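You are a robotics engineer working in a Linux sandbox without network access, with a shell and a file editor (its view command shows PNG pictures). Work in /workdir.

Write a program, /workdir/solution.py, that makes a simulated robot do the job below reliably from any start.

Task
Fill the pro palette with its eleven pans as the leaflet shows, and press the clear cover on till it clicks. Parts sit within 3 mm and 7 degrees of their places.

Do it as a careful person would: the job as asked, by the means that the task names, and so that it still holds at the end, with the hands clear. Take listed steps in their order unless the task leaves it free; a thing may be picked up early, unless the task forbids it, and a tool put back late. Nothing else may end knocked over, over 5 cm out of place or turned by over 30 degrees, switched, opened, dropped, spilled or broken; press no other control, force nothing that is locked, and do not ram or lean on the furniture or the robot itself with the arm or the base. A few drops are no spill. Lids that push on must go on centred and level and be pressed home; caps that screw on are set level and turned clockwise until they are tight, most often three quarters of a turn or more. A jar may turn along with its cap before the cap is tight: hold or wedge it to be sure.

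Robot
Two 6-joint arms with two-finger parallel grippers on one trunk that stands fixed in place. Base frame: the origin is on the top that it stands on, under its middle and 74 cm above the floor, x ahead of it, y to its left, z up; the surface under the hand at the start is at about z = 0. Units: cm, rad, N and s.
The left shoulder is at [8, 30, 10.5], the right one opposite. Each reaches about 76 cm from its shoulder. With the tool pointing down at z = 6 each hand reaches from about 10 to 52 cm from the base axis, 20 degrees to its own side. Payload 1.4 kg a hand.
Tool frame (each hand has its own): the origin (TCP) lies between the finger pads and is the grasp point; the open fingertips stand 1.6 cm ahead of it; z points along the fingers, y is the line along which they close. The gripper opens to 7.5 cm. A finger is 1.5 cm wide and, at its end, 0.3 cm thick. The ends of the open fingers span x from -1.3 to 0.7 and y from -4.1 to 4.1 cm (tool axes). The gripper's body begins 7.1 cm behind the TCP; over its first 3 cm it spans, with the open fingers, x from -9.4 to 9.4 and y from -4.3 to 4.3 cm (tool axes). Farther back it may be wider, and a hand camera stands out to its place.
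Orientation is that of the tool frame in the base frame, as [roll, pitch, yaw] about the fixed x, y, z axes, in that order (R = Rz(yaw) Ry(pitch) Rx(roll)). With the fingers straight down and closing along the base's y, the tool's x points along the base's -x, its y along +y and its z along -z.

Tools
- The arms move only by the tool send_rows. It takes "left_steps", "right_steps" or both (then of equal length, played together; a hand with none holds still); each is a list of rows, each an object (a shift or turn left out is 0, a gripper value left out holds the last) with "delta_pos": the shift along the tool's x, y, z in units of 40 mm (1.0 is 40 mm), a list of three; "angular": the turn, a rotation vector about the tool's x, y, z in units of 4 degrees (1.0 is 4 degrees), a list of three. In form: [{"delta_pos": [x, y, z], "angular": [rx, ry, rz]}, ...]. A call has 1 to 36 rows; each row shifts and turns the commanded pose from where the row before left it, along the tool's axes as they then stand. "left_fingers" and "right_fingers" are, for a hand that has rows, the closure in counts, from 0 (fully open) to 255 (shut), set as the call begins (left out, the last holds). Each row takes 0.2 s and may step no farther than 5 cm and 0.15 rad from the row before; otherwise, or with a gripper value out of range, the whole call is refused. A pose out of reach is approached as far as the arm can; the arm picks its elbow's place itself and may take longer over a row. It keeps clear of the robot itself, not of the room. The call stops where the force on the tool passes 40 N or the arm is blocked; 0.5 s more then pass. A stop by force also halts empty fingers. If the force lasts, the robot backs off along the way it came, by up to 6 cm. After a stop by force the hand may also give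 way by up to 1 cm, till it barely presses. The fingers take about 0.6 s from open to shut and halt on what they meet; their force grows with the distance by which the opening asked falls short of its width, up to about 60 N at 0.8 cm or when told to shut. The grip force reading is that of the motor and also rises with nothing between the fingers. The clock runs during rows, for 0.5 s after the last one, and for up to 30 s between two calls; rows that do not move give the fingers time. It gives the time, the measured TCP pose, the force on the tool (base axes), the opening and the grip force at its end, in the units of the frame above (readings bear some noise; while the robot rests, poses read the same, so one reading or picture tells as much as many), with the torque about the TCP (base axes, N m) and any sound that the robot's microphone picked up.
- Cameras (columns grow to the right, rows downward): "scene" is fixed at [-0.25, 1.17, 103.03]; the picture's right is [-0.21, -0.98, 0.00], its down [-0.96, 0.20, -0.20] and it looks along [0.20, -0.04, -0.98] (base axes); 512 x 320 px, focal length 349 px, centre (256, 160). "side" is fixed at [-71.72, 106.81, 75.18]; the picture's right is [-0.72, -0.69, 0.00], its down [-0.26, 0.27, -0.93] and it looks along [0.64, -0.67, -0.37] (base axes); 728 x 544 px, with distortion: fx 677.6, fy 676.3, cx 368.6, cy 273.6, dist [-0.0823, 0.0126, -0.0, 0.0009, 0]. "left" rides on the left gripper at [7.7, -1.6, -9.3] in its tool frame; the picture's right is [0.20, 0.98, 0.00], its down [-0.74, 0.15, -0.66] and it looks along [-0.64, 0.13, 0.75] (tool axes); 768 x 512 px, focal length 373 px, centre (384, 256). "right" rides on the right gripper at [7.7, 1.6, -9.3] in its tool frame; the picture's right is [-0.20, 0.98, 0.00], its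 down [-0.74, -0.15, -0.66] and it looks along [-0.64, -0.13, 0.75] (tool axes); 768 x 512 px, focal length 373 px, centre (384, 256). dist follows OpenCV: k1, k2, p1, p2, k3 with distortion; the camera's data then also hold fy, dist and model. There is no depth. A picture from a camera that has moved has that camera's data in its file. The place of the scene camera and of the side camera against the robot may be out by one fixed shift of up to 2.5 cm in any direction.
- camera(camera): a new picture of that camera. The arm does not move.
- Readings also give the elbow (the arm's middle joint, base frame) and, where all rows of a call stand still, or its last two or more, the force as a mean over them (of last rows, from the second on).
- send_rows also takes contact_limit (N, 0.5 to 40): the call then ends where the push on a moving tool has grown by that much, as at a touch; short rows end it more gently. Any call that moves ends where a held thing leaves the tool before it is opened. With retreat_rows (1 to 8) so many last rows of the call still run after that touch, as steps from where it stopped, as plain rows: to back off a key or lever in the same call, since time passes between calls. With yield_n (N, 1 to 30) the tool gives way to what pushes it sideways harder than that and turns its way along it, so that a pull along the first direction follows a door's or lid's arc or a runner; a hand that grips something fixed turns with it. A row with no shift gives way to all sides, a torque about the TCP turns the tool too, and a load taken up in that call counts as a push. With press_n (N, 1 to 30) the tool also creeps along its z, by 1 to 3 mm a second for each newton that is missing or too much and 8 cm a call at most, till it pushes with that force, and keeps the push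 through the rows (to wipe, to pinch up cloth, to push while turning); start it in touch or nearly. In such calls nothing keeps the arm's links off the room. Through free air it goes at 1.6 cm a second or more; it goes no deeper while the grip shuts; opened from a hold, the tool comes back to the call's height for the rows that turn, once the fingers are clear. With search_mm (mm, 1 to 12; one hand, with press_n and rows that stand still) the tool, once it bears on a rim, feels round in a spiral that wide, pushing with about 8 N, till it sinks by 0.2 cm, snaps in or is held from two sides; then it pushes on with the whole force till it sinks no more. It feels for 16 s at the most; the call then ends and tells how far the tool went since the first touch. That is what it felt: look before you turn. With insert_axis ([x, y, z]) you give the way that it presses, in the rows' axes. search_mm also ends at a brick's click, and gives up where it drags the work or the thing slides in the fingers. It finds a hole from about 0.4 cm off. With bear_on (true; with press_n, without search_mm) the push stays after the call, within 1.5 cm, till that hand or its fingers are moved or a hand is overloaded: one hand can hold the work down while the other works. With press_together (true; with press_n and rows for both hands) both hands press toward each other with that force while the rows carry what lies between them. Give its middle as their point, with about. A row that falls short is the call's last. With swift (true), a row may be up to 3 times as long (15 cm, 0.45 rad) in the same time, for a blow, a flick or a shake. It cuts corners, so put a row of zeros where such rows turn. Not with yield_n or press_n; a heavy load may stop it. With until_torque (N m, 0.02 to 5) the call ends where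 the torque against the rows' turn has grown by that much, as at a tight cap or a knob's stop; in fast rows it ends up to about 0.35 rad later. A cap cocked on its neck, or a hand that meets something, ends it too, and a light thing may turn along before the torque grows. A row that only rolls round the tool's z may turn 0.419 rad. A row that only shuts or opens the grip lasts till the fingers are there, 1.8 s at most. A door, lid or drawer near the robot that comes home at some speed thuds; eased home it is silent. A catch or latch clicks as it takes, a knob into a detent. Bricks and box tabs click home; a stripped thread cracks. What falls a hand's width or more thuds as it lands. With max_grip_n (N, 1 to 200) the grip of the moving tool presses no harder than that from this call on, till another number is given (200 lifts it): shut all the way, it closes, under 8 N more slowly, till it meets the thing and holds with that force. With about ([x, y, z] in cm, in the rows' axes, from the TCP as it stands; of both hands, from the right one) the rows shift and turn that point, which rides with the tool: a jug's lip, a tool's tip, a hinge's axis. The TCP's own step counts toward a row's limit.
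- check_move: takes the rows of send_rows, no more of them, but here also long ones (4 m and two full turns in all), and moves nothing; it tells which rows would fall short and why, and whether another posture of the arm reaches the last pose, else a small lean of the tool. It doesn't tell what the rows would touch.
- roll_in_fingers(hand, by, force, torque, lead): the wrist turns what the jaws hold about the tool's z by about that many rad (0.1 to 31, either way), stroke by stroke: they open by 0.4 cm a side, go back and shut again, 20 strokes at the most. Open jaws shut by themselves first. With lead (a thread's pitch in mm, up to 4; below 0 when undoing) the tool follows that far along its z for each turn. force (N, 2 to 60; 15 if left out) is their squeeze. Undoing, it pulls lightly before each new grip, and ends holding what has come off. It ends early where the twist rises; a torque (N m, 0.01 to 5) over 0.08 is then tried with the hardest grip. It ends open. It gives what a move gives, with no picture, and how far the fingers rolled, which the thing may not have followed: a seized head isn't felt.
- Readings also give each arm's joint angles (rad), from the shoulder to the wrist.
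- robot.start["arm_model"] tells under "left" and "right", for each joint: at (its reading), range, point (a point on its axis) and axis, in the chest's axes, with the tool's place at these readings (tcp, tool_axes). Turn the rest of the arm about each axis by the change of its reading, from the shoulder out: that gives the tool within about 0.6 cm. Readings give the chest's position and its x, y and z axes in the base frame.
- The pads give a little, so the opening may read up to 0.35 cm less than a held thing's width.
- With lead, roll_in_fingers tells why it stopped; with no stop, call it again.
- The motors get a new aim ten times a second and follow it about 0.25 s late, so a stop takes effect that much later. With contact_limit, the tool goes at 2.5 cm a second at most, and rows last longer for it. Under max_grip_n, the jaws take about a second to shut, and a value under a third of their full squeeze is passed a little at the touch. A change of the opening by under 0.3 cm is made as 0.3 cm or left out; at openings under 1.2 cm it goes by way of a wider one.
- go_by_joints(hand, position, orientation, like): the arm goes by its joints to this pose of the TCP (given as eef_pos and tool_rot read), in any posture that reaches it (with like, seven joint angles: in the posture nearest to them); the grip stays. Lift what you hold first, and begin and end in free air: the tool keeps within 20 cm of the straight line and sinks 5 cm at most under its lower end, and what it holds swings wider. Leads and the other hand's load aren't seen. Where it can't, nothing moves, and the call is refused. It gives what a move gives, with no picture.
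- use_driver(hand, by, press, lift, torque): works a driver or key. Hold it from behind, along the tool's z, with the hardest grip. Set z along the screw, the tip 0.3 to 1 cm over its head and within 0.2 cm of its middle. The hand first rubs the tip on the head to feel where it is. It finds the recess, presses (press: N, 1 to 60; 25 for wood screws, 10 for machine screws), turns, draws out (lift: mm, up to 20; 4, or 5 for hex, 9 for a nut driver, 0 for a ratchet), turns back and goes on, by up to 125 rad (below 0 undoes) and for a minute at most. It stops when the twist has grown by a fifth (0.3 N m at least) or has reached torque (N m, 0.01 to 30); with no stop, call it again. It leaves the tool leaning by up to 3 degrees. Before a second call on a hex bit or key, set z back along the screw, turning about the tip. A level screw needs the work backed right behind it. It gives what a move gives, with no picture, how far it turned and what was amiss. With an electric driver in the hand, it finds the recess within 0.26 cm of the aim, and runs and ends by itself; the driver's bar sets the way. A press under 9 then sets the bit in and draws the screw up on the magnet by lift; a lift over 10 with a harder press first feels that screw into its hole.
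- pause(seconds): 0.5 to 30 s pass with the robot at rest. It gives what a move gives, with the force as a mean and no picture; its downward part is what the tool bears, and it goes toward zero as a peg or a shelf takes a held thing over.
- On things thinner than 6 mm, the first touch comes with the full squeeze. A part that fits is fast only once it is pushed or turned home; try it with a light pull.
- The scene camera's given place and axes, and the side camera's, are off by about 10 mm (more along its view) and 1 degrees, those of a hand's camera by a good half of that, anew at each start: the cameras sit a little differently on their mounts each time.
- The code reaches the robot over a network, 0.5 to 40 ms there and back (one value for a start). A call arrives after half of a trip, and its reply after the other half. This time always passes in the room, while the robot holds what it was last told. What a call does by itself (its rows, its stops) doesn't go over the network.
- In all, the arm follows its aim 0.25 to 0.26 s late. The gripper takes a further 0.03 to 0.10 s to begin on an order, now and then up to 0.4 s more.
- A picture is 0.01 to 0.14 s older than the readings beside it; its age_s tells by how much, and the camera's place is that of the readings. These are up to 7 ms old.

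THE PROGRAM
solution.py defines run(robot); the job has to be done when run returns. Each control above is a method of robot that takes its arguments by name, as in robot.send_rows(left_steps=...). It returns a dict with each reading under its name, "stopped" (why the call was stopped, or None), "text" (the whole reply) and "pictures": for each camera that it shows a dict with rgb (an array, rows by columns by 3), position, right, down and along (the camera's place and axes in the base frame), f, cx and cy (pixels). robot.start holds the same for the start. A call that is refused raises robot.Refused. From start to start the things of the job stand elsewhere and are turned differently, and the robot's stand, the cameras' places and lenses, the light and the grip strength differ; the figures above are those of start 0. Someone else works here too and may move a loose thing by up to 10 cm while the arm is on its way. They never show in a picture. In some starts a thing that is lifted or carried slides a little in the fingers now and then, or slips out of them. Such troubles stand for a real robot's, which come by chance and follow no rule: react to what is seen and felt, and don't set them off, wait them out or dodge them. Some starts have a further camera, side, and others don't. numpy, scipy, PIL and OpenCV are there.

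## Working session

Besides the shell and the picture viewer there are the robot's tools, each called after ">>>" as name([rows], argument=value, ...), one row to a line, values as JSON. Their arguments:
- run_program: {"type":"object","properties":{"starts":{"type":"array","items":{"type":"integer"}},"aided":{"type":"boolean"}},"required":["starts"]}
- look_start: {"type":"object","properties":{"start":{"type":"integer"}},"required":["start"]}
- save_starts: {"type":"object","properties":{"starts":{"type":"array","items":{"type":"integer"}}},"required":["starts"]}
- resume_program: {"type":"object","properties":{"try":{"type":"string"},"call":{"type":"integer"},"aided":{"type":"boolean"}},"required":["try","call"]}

Start 0 reads:
clock: 0.0
left_eef_pos: [39.78, 29.48, 11.47]
left_tool_rot: [-3.133, -0.012, -3.134]
left_ft_force: [0.1, -0.8, -0.3]
left_torque: [0.01, 0.0, 0.01]
left_finger_gap: 7.5
left_grip_force: 0.0
left_joint angles: [0.009, 0.44, 0.0, 1.328, 1.384, 1.56, 0.016]
left_elbow: [19.3, 29.9, 34.4]
right_eef_pos: [39.79, -29.49, 12.21]
right_tool_rot: [3.131, -0.021, 3.135]
right_ft_force: [-0.2, 0.4, 0.6]
right_torque: [0.0, -0.02, -0.01]
right_finger_gap: 7.5
right_grip_force: 0.0
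right_joint angles: [0.009, 0.452, 0.0, 1.285, 1.426, 1.56, 0.014]
right_elbow: [19.5, -29.9, 34.3]
chest position: [-0.01, -0.0, 10.48]
chest axes: [[1.0, 0.0, 0.0], [0.0, 1.0, 0.0], [0.0, 0.0, 1.0]]
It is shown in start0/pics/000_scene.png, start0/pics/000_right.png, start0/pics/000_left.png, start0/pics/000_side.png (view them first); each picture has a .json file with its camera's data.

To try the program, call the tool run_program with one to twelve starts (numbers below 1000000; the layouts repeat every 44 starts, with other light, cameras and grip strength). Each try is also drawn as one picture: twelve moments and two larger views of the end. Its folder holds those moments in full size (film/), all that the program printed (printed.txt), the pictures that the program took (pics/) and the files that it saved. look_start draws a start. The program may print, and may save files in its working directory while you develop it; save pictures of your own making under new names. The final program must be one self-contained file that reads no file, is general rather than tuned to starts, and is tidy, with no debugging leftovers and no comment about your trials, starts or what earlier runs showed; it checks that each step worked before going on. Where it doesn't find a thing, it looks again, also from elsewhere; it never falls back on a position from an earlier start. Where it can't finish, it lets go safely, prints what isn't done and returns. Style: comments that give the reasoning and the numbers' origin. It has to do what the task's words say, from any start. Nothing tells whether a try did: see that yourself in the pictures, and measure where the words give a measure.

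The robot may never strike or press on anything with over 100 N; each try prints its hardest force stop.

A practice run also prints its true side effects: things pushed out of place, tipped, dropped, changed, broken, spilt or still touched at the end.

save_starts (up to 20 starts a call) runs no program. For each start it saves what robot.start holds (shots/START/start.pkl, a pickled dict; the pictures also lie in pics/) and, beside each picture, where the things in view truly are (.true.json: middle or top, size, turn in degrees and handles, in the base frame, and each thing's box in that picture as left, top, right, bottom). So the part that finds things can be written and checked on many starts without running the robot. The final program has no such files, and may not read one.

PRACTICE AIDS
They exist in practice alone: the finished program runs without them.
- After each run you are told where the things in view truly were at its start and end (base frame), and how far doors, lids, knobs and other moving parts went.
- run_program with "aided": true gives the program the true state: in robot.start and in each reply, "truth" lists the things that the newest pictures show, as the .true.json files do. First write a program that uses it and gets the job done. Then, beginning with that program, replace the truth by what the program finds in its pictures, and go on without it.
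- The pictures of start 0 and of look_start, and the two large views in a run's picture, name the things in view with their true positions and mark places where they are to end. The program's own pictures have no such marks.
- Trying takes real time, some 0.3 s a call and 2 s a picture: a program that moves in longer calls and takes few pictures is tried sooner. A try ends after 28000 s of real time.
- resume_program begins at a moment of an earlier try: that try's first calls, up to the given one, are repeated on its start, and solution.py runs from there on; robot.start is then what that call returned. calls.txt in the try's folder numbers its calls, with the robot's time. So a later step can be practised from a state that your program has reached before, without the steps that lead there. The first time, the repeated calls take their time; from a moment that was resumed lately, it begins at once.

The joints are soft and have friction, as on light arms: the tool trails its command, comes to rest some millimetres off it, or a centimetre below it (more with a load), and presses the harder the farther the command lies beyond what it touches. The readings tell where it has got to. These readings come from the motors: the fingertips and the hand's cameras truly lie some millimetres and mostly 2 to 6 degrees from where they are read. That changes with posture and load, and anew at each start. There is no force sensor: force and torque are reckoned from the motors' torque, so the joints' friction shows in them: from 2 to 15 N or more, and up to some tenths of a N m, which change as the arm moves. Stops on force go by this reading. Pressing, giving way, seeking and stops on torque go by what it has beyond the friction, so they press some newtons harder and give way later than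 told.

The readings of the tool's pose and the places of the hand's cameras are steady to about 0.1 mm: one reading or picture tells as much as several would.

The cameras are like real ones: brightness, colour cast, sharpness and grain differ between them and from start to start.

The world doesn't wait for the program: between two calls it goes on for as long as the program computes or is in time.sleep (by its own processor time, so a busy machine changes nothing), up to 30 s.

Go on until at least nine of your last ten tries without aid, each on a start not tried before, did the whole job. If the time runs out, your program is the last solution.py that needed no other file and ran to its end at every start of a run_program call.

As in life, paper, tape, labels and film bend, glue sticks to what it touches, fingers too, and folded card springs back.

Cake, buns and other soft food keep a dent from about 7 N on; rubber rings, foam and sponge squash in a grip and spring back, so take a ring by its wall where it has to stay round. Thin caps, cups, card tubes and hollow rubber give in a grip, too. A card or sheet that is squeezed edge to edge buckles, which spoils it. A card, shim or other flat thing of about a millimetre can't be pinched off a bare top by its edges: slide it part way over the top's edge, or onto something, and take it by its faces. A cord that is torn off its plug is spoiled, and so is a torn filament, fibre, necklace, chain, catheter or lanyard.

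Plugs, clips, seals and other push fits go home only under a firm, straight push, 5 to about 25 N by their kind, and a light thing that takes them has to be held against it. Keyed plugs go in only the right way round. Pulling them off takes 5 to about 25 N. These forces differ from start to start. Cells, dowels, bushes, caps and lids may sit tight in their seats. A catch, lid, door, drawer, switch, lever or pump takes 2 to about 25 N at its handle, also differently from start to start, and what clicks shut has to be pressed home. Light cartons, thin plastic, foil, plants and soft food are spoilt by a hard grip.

```bash
cd /workdir; ls -laR . | head -50; nproc; free -g; python3 -c "import numpy, scipy, cv2, PIL; print(numpy.__version__, scipy.__version__, cv2.__version__, PIL.__version__)"; python3 --version
```

```text
.:
total 16
drwxr-xr-x  4 agent agent 4096 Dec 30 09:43 .
drwxr-xr-x 22 root  root  4096 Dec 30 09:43 ..
drwxr-xr-x  2 agent agent 4096 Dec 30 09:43 pics
drwxr-xr-x  3 agent agent 4096 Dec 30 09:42 start0

./pics:
total 8
drwxr-xr-x 2 agent agent 4096 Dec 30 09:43 .
drwxr-xr-x 4 agent agent 4096 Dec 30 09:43 ..

./start0:
total 12
drwxr-xr-x 3 agent agent 4096 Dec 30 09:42 .
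drwxr-xr-x 4 agent agent 4096 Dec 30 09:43 ..
drwxr-xr-x 2 agent agent 4096 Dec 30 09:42 pics

./start0/pics:
total 1704
drwxr-xr-x 2 agent agent   4096 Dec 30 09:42 .
drwxr-xr-x 3 agent agent   4096 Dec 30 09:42 ..
-rw-r--r-- 1 agent agent    196 Jan  1  1970 000_left.json
-rw-r--r-- 1 agent agent 382135 Jan  1  1970 000_left.png
-rw-r--r-- 1 agent agent    195 Jan  1  1970 000_right.json
-rw-r--r-- 1 agent agent 450321 Jan  1  1970 000_right.png
-rw-r--r-- 1 agent agent    194 Jan  1  1970 000_scene.json
-rw-r--r-- 1 agent agent 261838 Jan  1  1970 000_scene.png
-rw-r--r-- 1 agent agent    271 Jan  1  1970 000_side.json
-rw-r--r-- 1 agent agent 618783 Jan  1  1970 000_side.png
2
               total        used        free      shared  buff/cache   available
Mem:               3           0           3           0           0           3
Swap:              0           0           0
2.3.5 1.16.1 4.12.0 12.3.0
Python 3.13.15
```

View /workdir/start0/pics/000_scene.png

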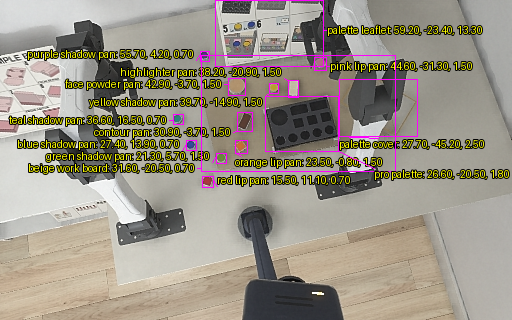

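View /workdir/start0/pics/000_right.png

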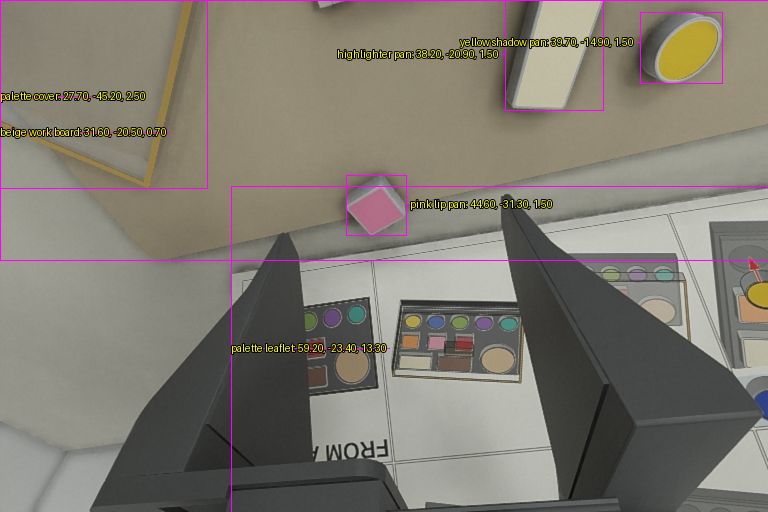

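View /workdir/start0/pics/000_left.png

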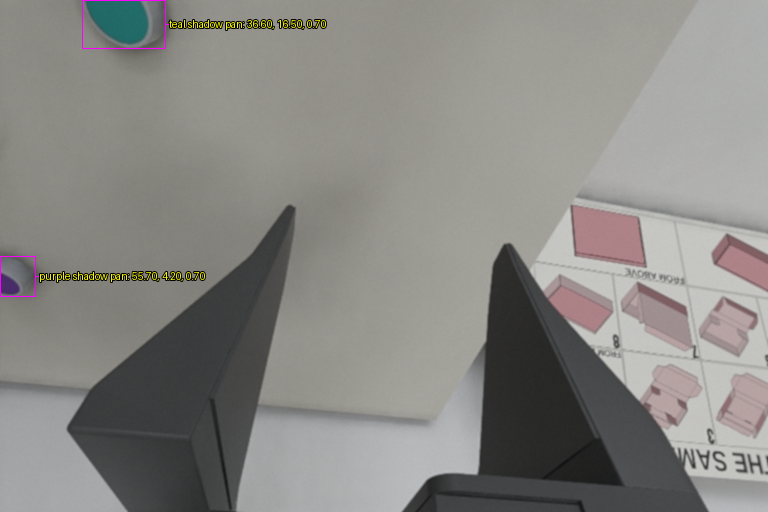

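View /workdir/start0/pics/000_side.png

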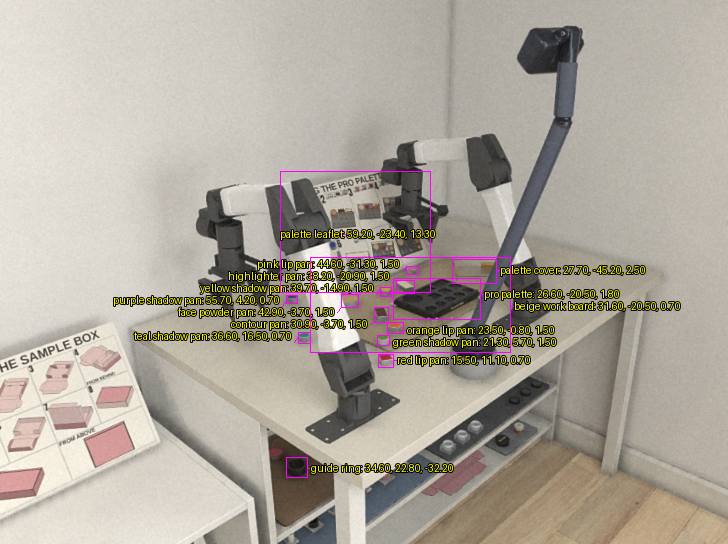

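>>> save_starts(starts=[0,1,2,3,4,5,6,7,8,9,10,11,12,13,14,15,16,17,18,19])

```text
shots/0: start.pkl, pics/000_scene.true.json, pics/000_right.true.json, pics/000_left.true.json, pics/000_side.true.json
shots/1: start.pkl, pics/000_scene.true.json, pics/000_right.true.json, pics/000_left.true.json, pics/000_side.true.json
shots/2: start.pkl, pics/000_scene.true.json, pics/000_right.true.json, pics/000_left.true.json, pics/000_side.true.json
shots/3: start.pkl, pics/000_scene.true.json, pics/000_right.true.json, pics/000_left.true.json, pics/000_side.true.json
shots/4: start.pkl, pics/000_scene.true.json, pics/000_right.true.json, pics/000_left.true.json, pics/000_side.true.json
shots/5: start.pkl, pics/000_scene.true.json, pics/000_right.true.json, pics/000_left.true.json, pics/000_side.true.json
shots/6: start.pkl, pics/000_scene.true.json, pics/000_right.true.json, pics/000_left.true.json, pics/000_side.true.json
shots/7: start.pkl, pics/000_scene.true.json, pics/000_right.true.json, pics/000_left.true.json, pics/000_side.true.json
shots/8: start.pkl, pics/000_scene.true.json, pics/000_right.true.json, pics/000_left.true.json, pics/000_side.true.json
shots/9: start.pkl, pics/000_scene.true.json, pics/000_right.true.json, pics/000_left.true.json, pics/000_side.true.json
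shots/10: start.pkl, pics/000_scene.true.json, pics/000_right.true.json, pics/000_left.true.json, pics/000_side.true.json
shots/11: start.pkl, pics/000_scene.true.json, pics/000_right.true.json, pics/000_left.true.json, pics/000_side.true.json
shots/12: start.pkl, pics/000_scene.true.json, pics/000_right.true.json, pics/000_left.true.json, pics/000_side.true.json
shots/13: start.pkl, pics/000_scene.true.json, pics/000_right.true.json, pics/000_left.true.json, pics/000_side.true.json
shots/14: start.pkl, pics/000_scene.true.json, pics/000_right.true.json, pics/000_left.true.json, pics/000_side.true.json
shots/15: start.pkl, pics/000_scene.true.json, pics/000_right.true.json, pics/000_left.true.json, pics/000_side.true.json
shots/16: start.pkl, pics/000_scene.true.json, pics/000_right.true.json, pics/000_left.true.json, pics/000_side.true.json
shots/17: start.pkl, pics/000_scene.true.json, pics/000_right.true.json, pics/000_left.true.json, pics/000_side.true.json
shots/18: start.pkl, pics/000_scene.true.json, pics/000_right.true.json, pics/000_left.true.json, pics/000_side.true.json
shots/19: start.pkl, pics/000_scene.true.json, pics/000_right.true.json, pics/000_left.true.json, pics/000_side.true.json
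```

```bash
cd /workdir; cat start0/pics/*.json; ls -R shots | head -40
```

```text
{"position": [32.09, 28.02, 20.93], "right": [-0.2088, 0.9779, -0.0057], "down": [0.7459, 0.1631, 0.6458], "along": [0.6324, 0.1306, -0.7636], "f": 373.0, "cx": 384.0, "cy": 256.0, "age_s": 0.023}{"position": [32.27, -27.98, 21.7], "right": [0.2101, 0.9777, 0.006], "down": [0.7513, -0.1653, 0.6389], "along": [0.6256, -0.1297, -0.7693], "f": 373.0, "cx": 384.0, "cy": 256.0, "age_s": 0.038}{"position": [-0.25, 1.17, 103.03], "right": [-0.2088, -0.978, 0.0], "down": [-0.9583, 0.2046, -0.1994], "along": [0.195, -0.0416, -0.9799], "f": 349.4, "cx": 256.0, "cy": 160.0, "age_s": 0.025}{"position": [-71.72, 106.81, 75.18], "right": [-0.719, -0.695, 0.0], "down": [-0.2591, 0.268, -0.9279], "along": [0.6449, -0.6672, -0.3728], "f": 677.6, "cx": 368.6, "cy": 273.6, "fy": 676.3, "dist": [-0.0823, 0.0126, -0.0, 0.0009, 0], "model": "radial", "age_s": 0.045}shots:
0
1
10
11
12
13
14
15
16
17
18
19
2
3
4
5
6
7
8
9

shots/0:
pics
start.pkl

shots/0/pics:
000_left.json
000_left.png
000_left.true.json
000_right.json
000_right.png
000_right.true.json
000_scene.json
000_scene.png
000_scene.true.json
000_side.json
000_side.png
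000_side.true.json
```

```bash
cd /workdir; cat shots/0/pics/000_scene.true.json; echo; python3 -c "
import pickle
d=pickle.load(open('shots/0/start.pkl','rb'))
for k,v in d.items():
    if k=='pictures':
        for c,p in v.items(): print(c,{a:(b if a!='rgb' else b.shape) for a,b in p.items()})
    else: print(k,':',v)
"
```

```text
{"time_s": 0.0, "things": [{"name": "face powder pan", "centre": [42.9, -3.7, 1.5], "size": [5.2, 5.2, 1.4], "yaw": 77.0, "tilt": 0, "foot_top_z": [0.8, 2.2], "box": [228, 78, 245, 95]}, {"name": "contour pan", "centre": [30.9, -3.7, 1.5], "size": [5.2, 2.8, 1.4], "yaw": 144.0, "tilt": 0, "foot_top_z": [0.8, 2.2], "box": [237, 112, 252, 131]}, {"name": "highlighter pan", "centre": [38.2, -20.9, 1.5], "size": [5.2, 2.8, 1.4], "yaw": -17.0, "tilt": 0, "foot_top_z": [0.8, 2.2], "box": [288, 80, 298, 97]}, {"name": "red lip pan", "centre": [15.5, 11.1, 0.7], "size": [2.8, 2.8, 1.4], "yaw": -119.0, "tilt": 0, "foot_top_z": [0.0, 1.4], "box": [202, 176, 213, 187]}, {"name": "pink lip pan", "centre": [44.6, -31.3, 1.5], "size": [2.8, 2.8, 1.4], "yaw": -70.0, "tilt": 0, "foot_top_z": [0.8, 2.2], "box": [314, 57, 326, 70]}, {"name": "orange lip pan", "centre": [23.5, -0.8, 1.5], "size": [2.8, 2.8, 1.4], "yaw": -67.0, "tilt": 0, "foot_top_z": [0.8, 2.2], "box": [235, 140, 247, 153]}, {"name": "teal shadow pan", "centre": [36.6, 16.5, 0.7], "size": [2.8, 2.8, 1.4], "yaw": 113.0, "tilt": 0, "foot_top_z": [0.0, 1.4], "box": [173, 114, 183, 124]}, {"name": "purple shadow pan", "centre": [55.7, 4.2, 0.7], "size": [2.8, 2.8, 1.4], "yaw": -41.0, "tilt": 0, "foot_top_z": [0.0, 1.4], "box": [200, 51, 209, 61]}, {"name": "green shadow pan", "centre": [21.3, 5.7, 1.5], "size": [2.8, 2.8, 1.4], "yaw": 70.0, "tilt": 0, "foot_top_z": [0.8, 2.2], "box": [216, 153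, 226, 163]}, {"name": "blue shadow pan", "centre": [27.4, 13.9, 0.7], "size": [2.8, 2.8, 1.4], "yaw": 90.0, "tilt": 0, "foot_top_z": [0.0, 1.4], "box": [186, 140, 196, 150]}, {"name": "yellow shadow pan", "centre": [39.7, -14.9, 1.5], "size": [2.8, 2.8, 1.4], "yaw": 11.0, "tilt": 0, "foot_top_z": [0.8, 2.2], "box": [269, 83, 278, 93]}, {"name": "palette cover", "centre": [27.7, -45.2, 2.5], "size": [19.6, 13.2, 3.4], "yaw": -136.0, "tilt": 0, "foot_top_z": [0.8, 4.2], "box": [339, 79, 417, 136]}, {"name": "beige work board", "centre": [31.6, -20.5, 0.7], "size": [56.0, 28.0, 1.4], "yaw": -90.0, "tilt": 0, "foot_top_z": [0.0, 1.4], "box": [201, 55, 395, 171]}, {"name": "pro palette", "centre": [26.6, -20.5, 1.8], "size": [19.6, 13.2, 2.0], "yaw": -90.0, "tilt": 0, "foot_top_z": [0.8, 2.8], "box": [265, 96, 338, 151]}, {"name": "palette leaflet", "centre": [59.2, -23.4, 13.3], "size": [42.0, 19.3, 26.5], "yaw": -93.0, "tilt": 0, "foot_top_z": [0.0, 26.5], "box": [215, 0, 323, 66]}, {"name": "guide ring", "centre": [34.6, 22.8, -32.2], "size": [5.0, 5.0, 2.0], "yaw": -90.0, "tilt": 0, "foot_top_z": [-33.2, -31.2]}]}
stopped : None
text : clock: 0.0
left_eef_pos: [39.78, 29.48, 11.47]
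left_tool_rot: [-3.133, -0.012, -3.134]
left_ft_force: [0.1, -0.8, -0.3]
left_torque: [0.01, 0.0, 0.01]
left_finger_gap: 7.5
left_grip_force: 0.0
left_joint angles: [0.009, 0.44, 0.0, 1.328, 1.384, 1.56, 0.016]
left_elbow: [19.3, 29.9, 34.4]
right_eef_pos: [39.79, -29.49, 12.21]
right_tool_rot: [3.131, -0.021, 3.135]
right_ft_force: [-0.2, 0.4, 0.6]
right_torque: [0.0, -0.02, -0.01]
right_finger_gap: 7.5
right_grip_force: 0.0
right_joint angles: [0.009, 0.452, 0.0, 1.285, 1.426, 1.56, 0.014]
right_elbow: [19.5, -29.9, 34.3]
chest position: [-0.01, -0.0, 10.48]
chest axes: [[1.0, 0.0, 0.0], [0.0, 1.0, 0.0], [0.0, 0.0, 1.0]]
clock : 0.0
left_eef_pos : [39.78, 29.48, 11.47]
left_tool_rot : [-3.133, -0.012, -3.134]
left_ft_force : [0.1, -0.8, -0.3]
left_torque : [0.01, 0.0, 0.01]
left_finger_gap : 7.5
left_grip_force : 0.0
left_joint angles : [0.009, 0.44, 0.0, 1.328, 1.384, 1.56, 0.016]
left_elbow : [19.3, 29.9, 34.4]
right_eef_pos : [39.79, -29.49, 12.21]
right_tool_rot : [3.131, -0.021, 3.135]
right_ft_force : [-0.2, 0.4, 0.6]
right_torque : [0.0, -0.02, -0.01]
right_finger_gap : 7.5
right_grip_force : 0.0
right_joint angles : [0.009, 0.452, 0.0, 1.285, 1.426, 1.56, 0.014]
right_elbow : [19.5, -29.9, 34.3]
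chest position : [-0.01, -0.0, 10.48]
chest axes : [[1.0, 0.0, 0.0], [0.0, 1.0, 0.0], [0.0, 0.0, 1.0]]
scene {'position': array([ -0.25,   1.17, 103.03]), 'right': array([-0.2088, -0.978 ,  0.    ]), 'down': array([-0.9583,  0.2046, -0.1994]), 'along': array([ 0.195 , -0.0416, -0.9799]), 'f': 349.4, 'cx': 256.0, 'cy': 160.0, 'age_s': 0.025, 'rgb': (320, 512, 3)}
right {'position': array([ 32.27, -27.98,  21.7 ]), 'right': array([0.2101, 0.9777, 0.006 ]), 'down': array([ 0.7513, -0.1653,  0.6389]), 'along': array([ 0.6256, -0.1297, -0.7693]), 'f': 373.0, 'cx': 384.0, 'cy': 256.0, 'age_s': 0.038, 'rgb': (512, 768, 3)}
left {'position': array([32.09, 28.02, 20.93]), 'right': array([-0.2088,  0.9779, -0.0057]), 'down': array([0.7459, 0.1631, 0.6458]), 'along': array([ 0.6324,  0.1306, -0.7636]), 'f': 373.0, 'cx': 384.0, 'cy': 256.0, 'age_s': 0.023, 'rgb': (512, 768, 3)}
side {'position': array([-71.72, 106.81,  75.18]), 'right': array([-0.719, -0.695,  0.   ]), 'down': array([-0.2591,  0.268 , -0.9279]), 'along': array([ 0.6449, -0.6672, -0.3728]), 'f': 677.6, 'cx': 368.6, 'cy': 273.6, 'fy': 676.3, 'dist': array([-0.0823,  0.0126, -0.    ,  0.0009,  0.    ]), 'model': 'radial', 'age_s': 0.045, 'rgb': (544, 728, 3)}
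arm_model : {'left': {'at': [0.00873, 0.44035, 0.0, 1.32907, 1.38387, 1.56102, 0.01553], 'range': [[-2.58309, 3.01942], [-1.53589, 2.05949], [0.0, 0.0], [0.03491, 3.05433], [-1.53589, 1.53589], [0.03491, 3.10669], [-2.05949, 2.05949]], 'point': [[6.0, 30.0, -4.09], [8.0, 29.98, 0.0], [8.0, 29.98, 0.0], [19.25, 29.88, 23.88], [44.45, 29.66, 24.93], [48.32, 29.63, 17.49], [44.33, 29.63, 14.0]], 'axis': [[0.0, 0.0, -1.0], [0.0087, 1.0, 0.0], [0.0, 0.0, 0.0], [0.0087, 1.0, 0.0], [0.0087, 1.0, 0.0], [0.9999, -0.0087, -0.0117], [0.0117, 0.0096, 0.9999]], 'slides': [False, False, False, False, False, False, False], 'tcp': [39.77, 29.48, 0.96], 'tool_axes': [[-0.9999, -0.0069, 0.0118], [-0.007, 0.9999, -0.0095], [-0.0117, -0.0096, -0.9999]]}, 'right': {'at': [0.0082, 0.45134, 0.0, 1.28474, 1.42611, 1.56067, 0.01466], 'range': [[-2.58309, 3.01942], [-1.53589, 2.05949], [0.0, 0.0], [0.03491, 3.05433], [-1.53589, 1.53589], [0.03491, 3.10669], [-2.05949, 2.05949]], 'point': [[6.0, -30.0, -4.09], [8.0, -29.98, 0.0], [8.0, -29.98, 0.0], [19.51, -29.89, 23.76], [44.67, -29.68, 25.65], [48.46, -29.65, 18.17], [44.44, -29.65, 14.72]], 'axis': [[0.0, 0.0, 1.0], [-0.0083, 1.0, 0.0], [0.0, 0.0, 0.0], [-0.0083, 1.0, 0.0], [-0.0083, 1.0, 0.0], [-0.9998, -0.0083, 0.0205], [-0.0205, 0.0099, -0.9997]], 'slides': [False, False, False, False, False, False, False], 'tcp': [39.77, -29.49, 1.72], 'tool_axes': [[-0.9998, 0.0064, 0.0206], [0.0066, 0.9999, 0.0097], [-0.0205, 0.0099, -0.9997]]}}
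```

>>> save_starts(starts=[20,21,22,23,24,25,26,27,28,29,30,31,32,33,34,35,36,37,38,39])

```text
shots/20: start.pkl, pics/000_scene.true.json, pics/000_right.true.json, pics/000_left.true.json, pics/000_side.true.json
shots/21: start.pkl, pics/000_scene.true.json, pics/000_right.true.json, pics/000_left.true.json, pics/000_side.true.json
shots/22: start.pkl, pics/000_scene.true.json, pics/000_right.true.json, pics/000_left.true.json, pics/000_side.true.json
shots/23: start.pkl, pics/000_scene.true.json, pics/000_right.true.json, pics/000_left.true.json, pics/000_side.true.json
shots/24: start.pkl, pics/000_scene.true.json, pics/000_right.true.json, pics/000_left.true.json, pics/000_side.true.json
shots/25: start.pkl, pics/000_scene.true.json, pics/000_right.true.json, pics/000_left.true.json, pics/000_side.true.json
shots/26: start.pkl, pics/000_scene.true.json, pics/000_right.true.json, pics/000_left.true.json, pics/000_side.true.json
shots/27: start.pkl, pics/000_scene.true.json, pics/000_right.true.json, pics/000_left.true.json, pics/000_side.true.json
shots/28: start.pkl, pics/000_scene.true.json, pics/000_right.true.json, pics/000_left.true.json, pics/000_side.true.json
shots/29: start.pkl, pics/000_scene.true.json, pics/000_right.true.json, pics/000_left.true.json, pics/000_side.true.json
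shots/30: start.pkl, pics/000_scene.true.json, pics/000_right.true.json, pics/000_left.true.json, pics/000_side.true.json
shots/31: start.pkl, pics/000_scene.true.json, pics/000_right.true.json, pics/000_left.true.json, pics/000_side.true.json
shots/32: start.pkl, pics/000_scene.true.json, pics/000_right.true.json, pics/000_left.true.json, pics/000_side.true.json
shots/33: start.pkl, pics/000_scene.true.json, pics/000_right.true.json, pics/000_left.true.json, pics/000_side.true.json
shots/34: start.pkl, pics/000_scene.true.json, pics/000_right.true.json, pics/000_left.true.json, pics/000_side.true.json
shots/35: start.pkl, pics/000_scene.true.json, pics/000_right.true.json, pics/000_left.true.json, pics/000_side.true.json
shots/36: start.pkl, pics/000_scene.true.json, pics/000_right.true.json, pics/000_left.true.json, pics/000_side.true.json
shots/37: start.pkl, pics/000_scene.true.json, pics/000_right.true.json, pics/000_left.true.json, pics/000_side.true.json
shots/38: start.pkl, pics/000_scene.true.json, pics/000_right.true.json, pics/000_left.true.json, pics/000_side.true.json
shots/39: start.pkl, pics/000_scene.true.json, pics/000_right.true.json, pics/000_left.true.json, pics/000_side.true.json
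```

>>> save_starts(starts=[40,41,42,43,44,45,46,47,88,89])

```text
shots/40: start.pkl, pics/000_scene.true.json, pics/000_right.true.json, pics/000_left.true.json, pics/000_side.true.json
shots/41: start.pkl, pics/000_scene.true.json, pics/000_right.true.json, pics/000_left.true.json, pics/000_side.true.json
shots/42: start.pkl, pics/000_scene.true.json, pics/000_right.true.json, pics/000_left.true.json, pics/000_side.true.json
shots/43: start.pkl, pics/000_scene.true.json, pics/000_right.true.json, pics/000_left.true.json, pics/000_side.true.json
shots/44: start.pkl, pics/000_scene.true.json, pics/000_right.true.json, pics/000_left.true.json, pics/000_side.true.json
shots/45: start.pkl, pics/000_scene.true.json, pics/000_right.true.json, pics/000_left.true.json, pics/000_side.true.json
shots/46: start.pkl, pics/000_scene.true.json, pics/000_right.true.json, pics/000_left.true.json, pics/000_side.true.json
shots/47: start.pkl, pics/000_scene.true.json, pics/000_right.true.json, pics/000_left.true.json, pics/000_side.true.json
shots/88: start.pkl, pics/000_scene.true.json, pics/000_right.true.json, pics/000_left.true.json, pics/000_side.true.json
shots/89: start.pkl, pics/000_scene.true.json, pics/000_right.true.json, pics/000_left.true.json, pics/000_side.true.json
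```

```bash
cd /workdir; mkdir -p dev; cat > dev/mont.py <<'E'
import pickle,cv2,numpy as np,sys
def load(s): return pickle.load(open(f'/workdir/shots/{s}/start.pkl','rb'))
for k,rng in enumerate([range(0,12),range(12,24),range(24,36),range(36,48)]):
    ims=[]
    for s in rng:
        im=load(s)['pictures']['scene']['rgb'][:,:,::-1].copy()
        im=cv2.resize(im,(512,320))
        cv2.putText(im,str(s),(5,20),0,0.7,(0,0,255),2)
        ims.append(im)
    cv2.imwrite(f'dev/m{k}.png',np.vstack([np.hstack(ims[i:i+3]) for i in range(0,12,3)]))
E
python3 dev/mont.py; python3 - <<'E'
import json,pickle
for s in list(range(48))+[88,89]:
    T={}
    for c in ['scene','right','left','side']:
        for t in json.load(open(f'/workdir/shots/{s}/pics/000_{c}.true.json'))['things']: T[t['name']]=t
    d=pickle.load(open(f'/workdir/shots/{s}/start.pkl','rb'))
    f=lambda n:(T[n]['centre'],T[n]['yaw']) if n in T else None
    print(s,len(T),list(d['pictures']),'pal',f('pro palette'),'cov',f('palette cover'),'board',f('beige work board') or [n for n in T if 'board' in n],'leaf',f('palette leaflet'))
E
```

```text
0 16 ['scene', 'right', 'left', 'side'] pal ([26.6, -20.5, 1.8], -90.0) cov ([27.7, -45.2, 2.5], -136.0) board ([31.6, -20.5, 0.7], -90.0) leaf ([59.2, -23.4, 13.3], -93.0)
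1 15 ['scene', 'right', 'left', 'side'] pal ([26.6, -10.5, 1.8], -90.0) cov ([30.9, -38.6, 2.5], 55.0) board ([31.6, -10.5, 0.7], -90.0) leaf ([58.7, -9.6, 13.3], -90.0)
2 15 ['scene', 'right', 'left', 'side'] pal ([26.6, -15.5, 1.8], -90.0) cov ([31.2, -44.0, 2.5], 89.0) board ([31.6, -15.5, 0.7], -90.0) leaf ([58.3, -16.3, 13.3], -93.0)
3 16 ['scene', 'right', 'left', 'side'] pal ([26.6, -20.5, 1.8], -90.0) cov ([34.6, -43.5, 2.5], -5.0) board ([31.6, -20.5, 0.7], -90.0) leaf ([59.5, -23.8, 13.3], -87.0)
4 15 ['scene', 'right', 'left', 'side'] pal ([26.6, -15.5, 1.8], -90.0) cov ([35.0, -43.0, 2.5], -106.0) board ([31.6, -15.5, 0.7], -90.0) leaf ([59.1, -18.9, 13.3], -96.0)
5 15 ['scene', 'right', 'left', 'side'] pal ([26.6, -10.5, 1.8], -90.0) cov ([29.9, -33.4, 2.5], 94.0) board ([31.6, -10.5, 0.7], -90.0) leaf ([59.3, -13.4, 13.3], -92.0)
6 15 ['scene', 'right', 'left', 'side'] pal ([21.6, -15.5, 1.8], -90.0) cov ([28.0, -44.1, 2.5], -98.0) board ([26.6, -15.5, 0.7], -90.0) leaf ([53.2, -15.8, 13.3], -92.0)
7 15 ['scene', 'right', 'left', 'side'] pal ([26.6, -20.5, 1.8], -90.0) cov ([24.3, -45.2, 2.5], 50.0) board ([31.6, -20.5, 0.7], -90.0) leaf ([59.7, -21.1, 13.3], -87.0)
8 15 ['scene', 'right', 'left', 'side'] pal ([26.6, -20.5, 1.8], -90.0) cov ([29.9, -48.0, 2.5], -150.0) board ([31.6, -20.5, 0.7], -90.0) leaf ([59.4, -17.5, 13.3], -94.0)
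9 15 ['scene', 'right', 'left', 'side'] pal ([21.6, -5.5, 1.8], -90.0) cov ([29.7, -25.9, 2.5], -180.0) board ([26.6, -5.5, 0.7], -90.0) leaf ([54.5, -8.0, 13.3], -94.0)
10 16 ['scene', 'right', 'left', 'side'] pal ([26.6, -10.5, 1.8], -90.0) cov ([25.8, -31.6, 2.5], -166.0) board ([31.6, -10.5, 0.7], -90.0) leaf ([59.4, -11.8, 13.3], -89.0)
11 15 ['scene', 'right', 'left', 'side'] pal ([26.6, -20.5, 1.8], -90.0) cov ([28.7, -44.0, 2.5], -62.0) board ([31.6, -20.5, 0.7], -90.0) leaf ([57.5, -23.9, 13.3], -90.0)
12 15 ['scene', 'right', 'left', 'side'] pal ([26.6, -20.5, 1.8], -90.0) cov ([24.4, -45.4, 2.4], 17.0) board ([31.6, -20.5, 0.7], -90.0) leaf ([59.3, -24.0, 13.3], -87.0)
13 15 ['scene', 'right', 'left', 'side'] pal ([26.6, -20.5, 1.8], -90.0) cov ([31.6, -40.5, 2.5], -180.0) board ([31.6, -20.5, 0.7], -90.0) leaf ([58.9, -20.4, 13.3], -89.0)
14 15 ['scene', 'right', 'left', 'side'] pal ([26.6, -15.5, 1.8], -90.0) cov ([28.3, -38.9, 2.5], -158.0) board ([31.6, -15.5, 0.7], -90.0) leaf ([57.8, -17.1, 13.3], -90.0)
15 15 ['scene', 'right', 'left', 'side'] pal ([26.6, -20.5, 1.8], -90.0) cov ([25.6, -42.8, 2.5], 94.0) board ([31.6, -20.5, 0.7], -90.0) leaf ([59.1, -21.3, 13.3], -87.0)
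16 15 ['scene', 'right', 'left', 'side'] pal ([26.6, -10.5, 1.8], -90.0) cov ([34.2, -34.6, 2.5], -38.0) board ([31.6, -10.5, 0.7], -90.0) leaf ([59.1, -13.0, 13.3], -90.0)
17 15 ['scene', 'right', 'left', 'side'] pal ([26.6, -20.5, 1.8], -90.0) cov ([36.4, -46.5, 2.5], 94.0) board ([31.6, -20.5, 0.7], -90.0) leaf ([58.9, -21.7, 13.3], -93.0)
18 15 ['scene', 'right', 'left', 'side'] pal ([26.6, -20.5, 1.8], -90.0) cov ([32.8, -48.4, 2.5], 75.0) board ([31.6, -20.5, 0.7], -90.0) leaf ([58.9, -20.4, 13.3], -87.0)
19 15 ['scene', 'right', 'left', 'side'] pal ([26.6, -10.5, 1.8], -90.0) cov ([24.3, -33.0, 2.5], -157.0) board ([31.6, -10.5, 0.7], -90.0) leaf ([57.6, -8.0, 13.3], -91.0)
20 15 ['scene', 'right', 'left', 'side'] pal ([26.6, -20.5, 1.8], -90.0) cov ([25.8, -44.9, 2.5], 134.0) board ([31.6, -20.5, 0.7], -90.0) leaf ([59.2, -24.7, 13.3], -91.0)
21 15 ['scene', 'right', 'left', 'side'] pal ([26.6, -20.5, 1.8], -90.0) cov ([33.9, -43.7, 2.5], -47.0) board ([31.6, -20.5, 0.7], -90.0) leaf ([59.2, -17.4, 13.3], -87.0)
22 16 ['scene', 'right', 'left', 'side'] pal ([26.6, -10.5, 1.8], -90.0) cov ([26.1, -38.7, 2.3], 166.0) board ([31.6, -10.5, 0.7], -90.0) leaf ([59.6, -11.5, 13.3], -88.0)
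23 15 ['scene', 'right', 'left', 'side'] pal ([26.6, -20.5, 1.8], -90.0) cov ([29.9, -45.6, 2.5], -95.0) board ([31.6, -20.5, 0.7], -90.0) leaf ([58.5, -21.4, 13.3], -91.0)
24 15 ['scene', 'right', 'left', 'side'] pal ([26.6, -20.5, 1.8], -90.0) cov ([34.4, -41.1, 2.5], 160.0) board ([31.6, -20.5, 0.7], -90.0) leaf ([59.0, -17.3, 13.3], -89.0)
25 15 ['scene', 'right', 'left', 'side'] pal ([26.6, -20.5, 1.8], -90.0) cov ([31.9, -47.1, 2.5], 107.0) board ([31.6, -20.5, 0.7], -90.0) leaf ([59.4, -21.0, 13.3], -87.0)
26 15 ['scene', 'right', 'left', 'side'] pal ([21.6, -5.5, 1.8], -90.0) cov ([29.5, -31.8, 2.5], 54.0) board ([26.6, -5.5, 0.7], -90.0) leaf ([53.6, -6.5, 13.3], -90.0)
27 12 ['scene', 'right', 'left', 'side'] pal None cov ([25.0, -6.0, 2.5], -47.0) board [] leaf None
28 15 ['scene', 'right', 'left', 'side'] pal ([26.6, -20.5, 1.8], -90.0) cov ([35.2, -44.9, 2.5], -14.0) board ([31.6, -20.5, 0.7], -90.0) leaf ([59.1, -21.6, 13.3], -93.0)
29 15 ['scene', 'right', 'left', 'side'] pal ([26.6, -20.5, 1.8], -90.0) cov ([25.9, -45.1, 2.5], 66.0) board ([31.6, -20.5, 0.7], -90.0) leaf ([59.2, -24.3, 13.3], -86.0)
30 16 ['scene', 'right', 'left', 'side'] pal ([21.6, -15.5, 1.8], -90.0) cov ([28.0, -38.6, 2.5], 37.0) board ([26.6, -15.5, 0.7], -90.0) leaf ([53.8, -15.1, 13.3], -89.0)
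31 15 ['scene', 'right', 'left', 'side'] pal ([26.6, -20.5, 1.8], -90.0) cov ([26.1, -48.9, 2.5], -122.0) board ([31.6, -20.5, 0.7], -90.0) leaf ([59.0, -22.1, 13.3], -91.0)
32 15 ['scene', 'right', 'left', 'side'] pal ([26.6, -0.5, 1.8], -90.0) cov ([34.9, -26.6, 2.5], -154.0) board ([31.6, -0.5, 0.7], -90.0) leaf ([59.6, 1.2, 13.3], -94.0)
33 15 ['scene', 'right', 'left', 'side'] pal ([26.6, -10.5, 1.8], -90.0) cov ([24.6, -33.3, 2.5], -23.0) board ([31.6, -10.5, 0.7], -90.0) leaf ([58.4, -14.4, 13.3], -90.0)
34 15 ['scene', 'right', 'left', 'side'] pal ([26.6, -10.5, 1.8], -90.0) cov ([25.2, -31.4, 2.5], -168.0) board ([31.6, -10.5, 0.7], -90.0) leaf ([59.3, -15.2, 13.3], -93.0)
35 15 ['scene', 'right', 'left', 'side'] pal ([26.6, -10.5, 1.8], -90.0) cov ([33.3, -37.2, 2.5], -17.0) board ([31.6, -10.5, 0.7], -90.0) leaf ([58.3, -9.7, 13.3], -89.0)
36 15 ['scene', 'right', 'left', 'side'] pal ([26.6, -20.5, 1.8], -90.0) cov ([27.0, -38.9, 2.5], -4.0) board ([31.6, -20.5, 0.7], -90.0) leaf ([58.6, -22.5, 13.3], -94.0)
37 15 ['scene', 'right', 'left', 'side'] pal ([26.6, -20.5, 1.8], -90.0) cov ([34.4, -47.9, 2.5], -164.0) board ([31.6, -20.5, 0.7], -90.0) leaf ([59.6, -24.5, 13.3], -90.0)
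38 16 ['scene', 'right', 'left', 'side'] pal ([21.6, -10.5, 1.8], -90.0) cov ([30.9, -33.0, 2.5], 84.0) board ([26.6, -10.5, 0.7], -90.0) leaf ([54.6, -12.6, 13.3], -91.0)
39 15 ['scene', 'right', 'left', 'side'] pal ([26.6, -0.5, 1.8], -90.0) cov ([32.5, -30.5, 2.4], -29.0) board ([31.6, -0.5, 0.7], -90.0) leaf ([59.2, 0.1, 13.3], -85.0)
40 15 ['scene', 'right', 'left', 'side'] pal ([26.6, -5.5, 1.8], -90.0) cov ([23.3, -30.8, 2.3], -46.0) board ([31.6, -5.5, 0.7], -90.0) leaf ([57.8, -3.8, 13.3], -88.0)
41 16 ['scene', 'right', 'left', 'side'] pal ([26.6, -10.5, 1.8], -90.0) cov ([30.1, -40.5, 2.4], -14.0) board ([31.6, -10.5, 0.7], -90.0) leaf ([58.8, -10.8, 13.3], -92.0)
42 16 ['scene', 'right', 'left', 'side'] pal ([26.6, -15.5, 1.8], -90.0) cov ([24.8, -37.0, 2.5], 84.0) board ([31.6, -15.5, 0.7], -90.0) leaf ([58.3, -17.7, 13.3], -92.0)
43 15 ['scene', 'right', 'left', 'side'] pal ([26.6, -20.5, 1.8], -90.0) cov ([24.9, -46.1, 2.5], 118.0) board ([31.6, -20.5, 0.7], -90.0) leaf ([58.4, -23.2, 13.3], -86.0)
44 15 ['scene', 'right', 'left', 'side'] pal ([26.6, -20.5, 1.8], -90.0) cov ([27.7, -45.2, 2.5], -136.0) board ([31.6, -20.5, 0.7], -90.0) leaf ([59.2, -23.4, 13.3], -93.0)
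45 15 ['scene', 'right', 'left', 'side'] pal ([26.6, -10.5, 1.8], -90.0) cov ([30.9, -38.6, 2.5], 55.0) board ([31.6, -10.5, 0.7], -90.0) leaf ([58.7, -9.6, 13.3], -90.0)
46 15 ['scene', 'right', 'left', 'side'] pal ([26.6, -15.5, 1.8], -90.0) cov ([31.2, -44.0, 2.5], 89.0) board ([31.6, -15.5, 0.7], -90.0) leaf ([58.3, -16.3, 13.3], -93.0)
47 16 ['scene', 'right', 'left', 'side'] pal ([26.6, -20.5, 1.8], -90.0) cov ([34.6, -43.5, 2.5], -5.0) board ([31.6, -20.5, 0.7], -90.0) leaf ([59.5, -23.8, 13.3], -87.0)
88 15 ['scene', 'right', 'left', 'side'] pal ([26.6, -20.5, 1.8], -90.0) cov ([27.7, -45.2, 2.5], -136.0) board ([31.6, -20.5, 0.7], -90.0) leaf ([59.2, -23.4, 13.3], -93.0)
89 15 ['scene', 'right', 'left', 'side'] pal ([26.6, -10.5, 1.8], -90.0) cov ([30.9, -38.6, 2.5], 55.0) board ([31.6, -10.5, 0.7], -90.0) leaf ([58.7, -9.6, 13.3], -90.0)
```

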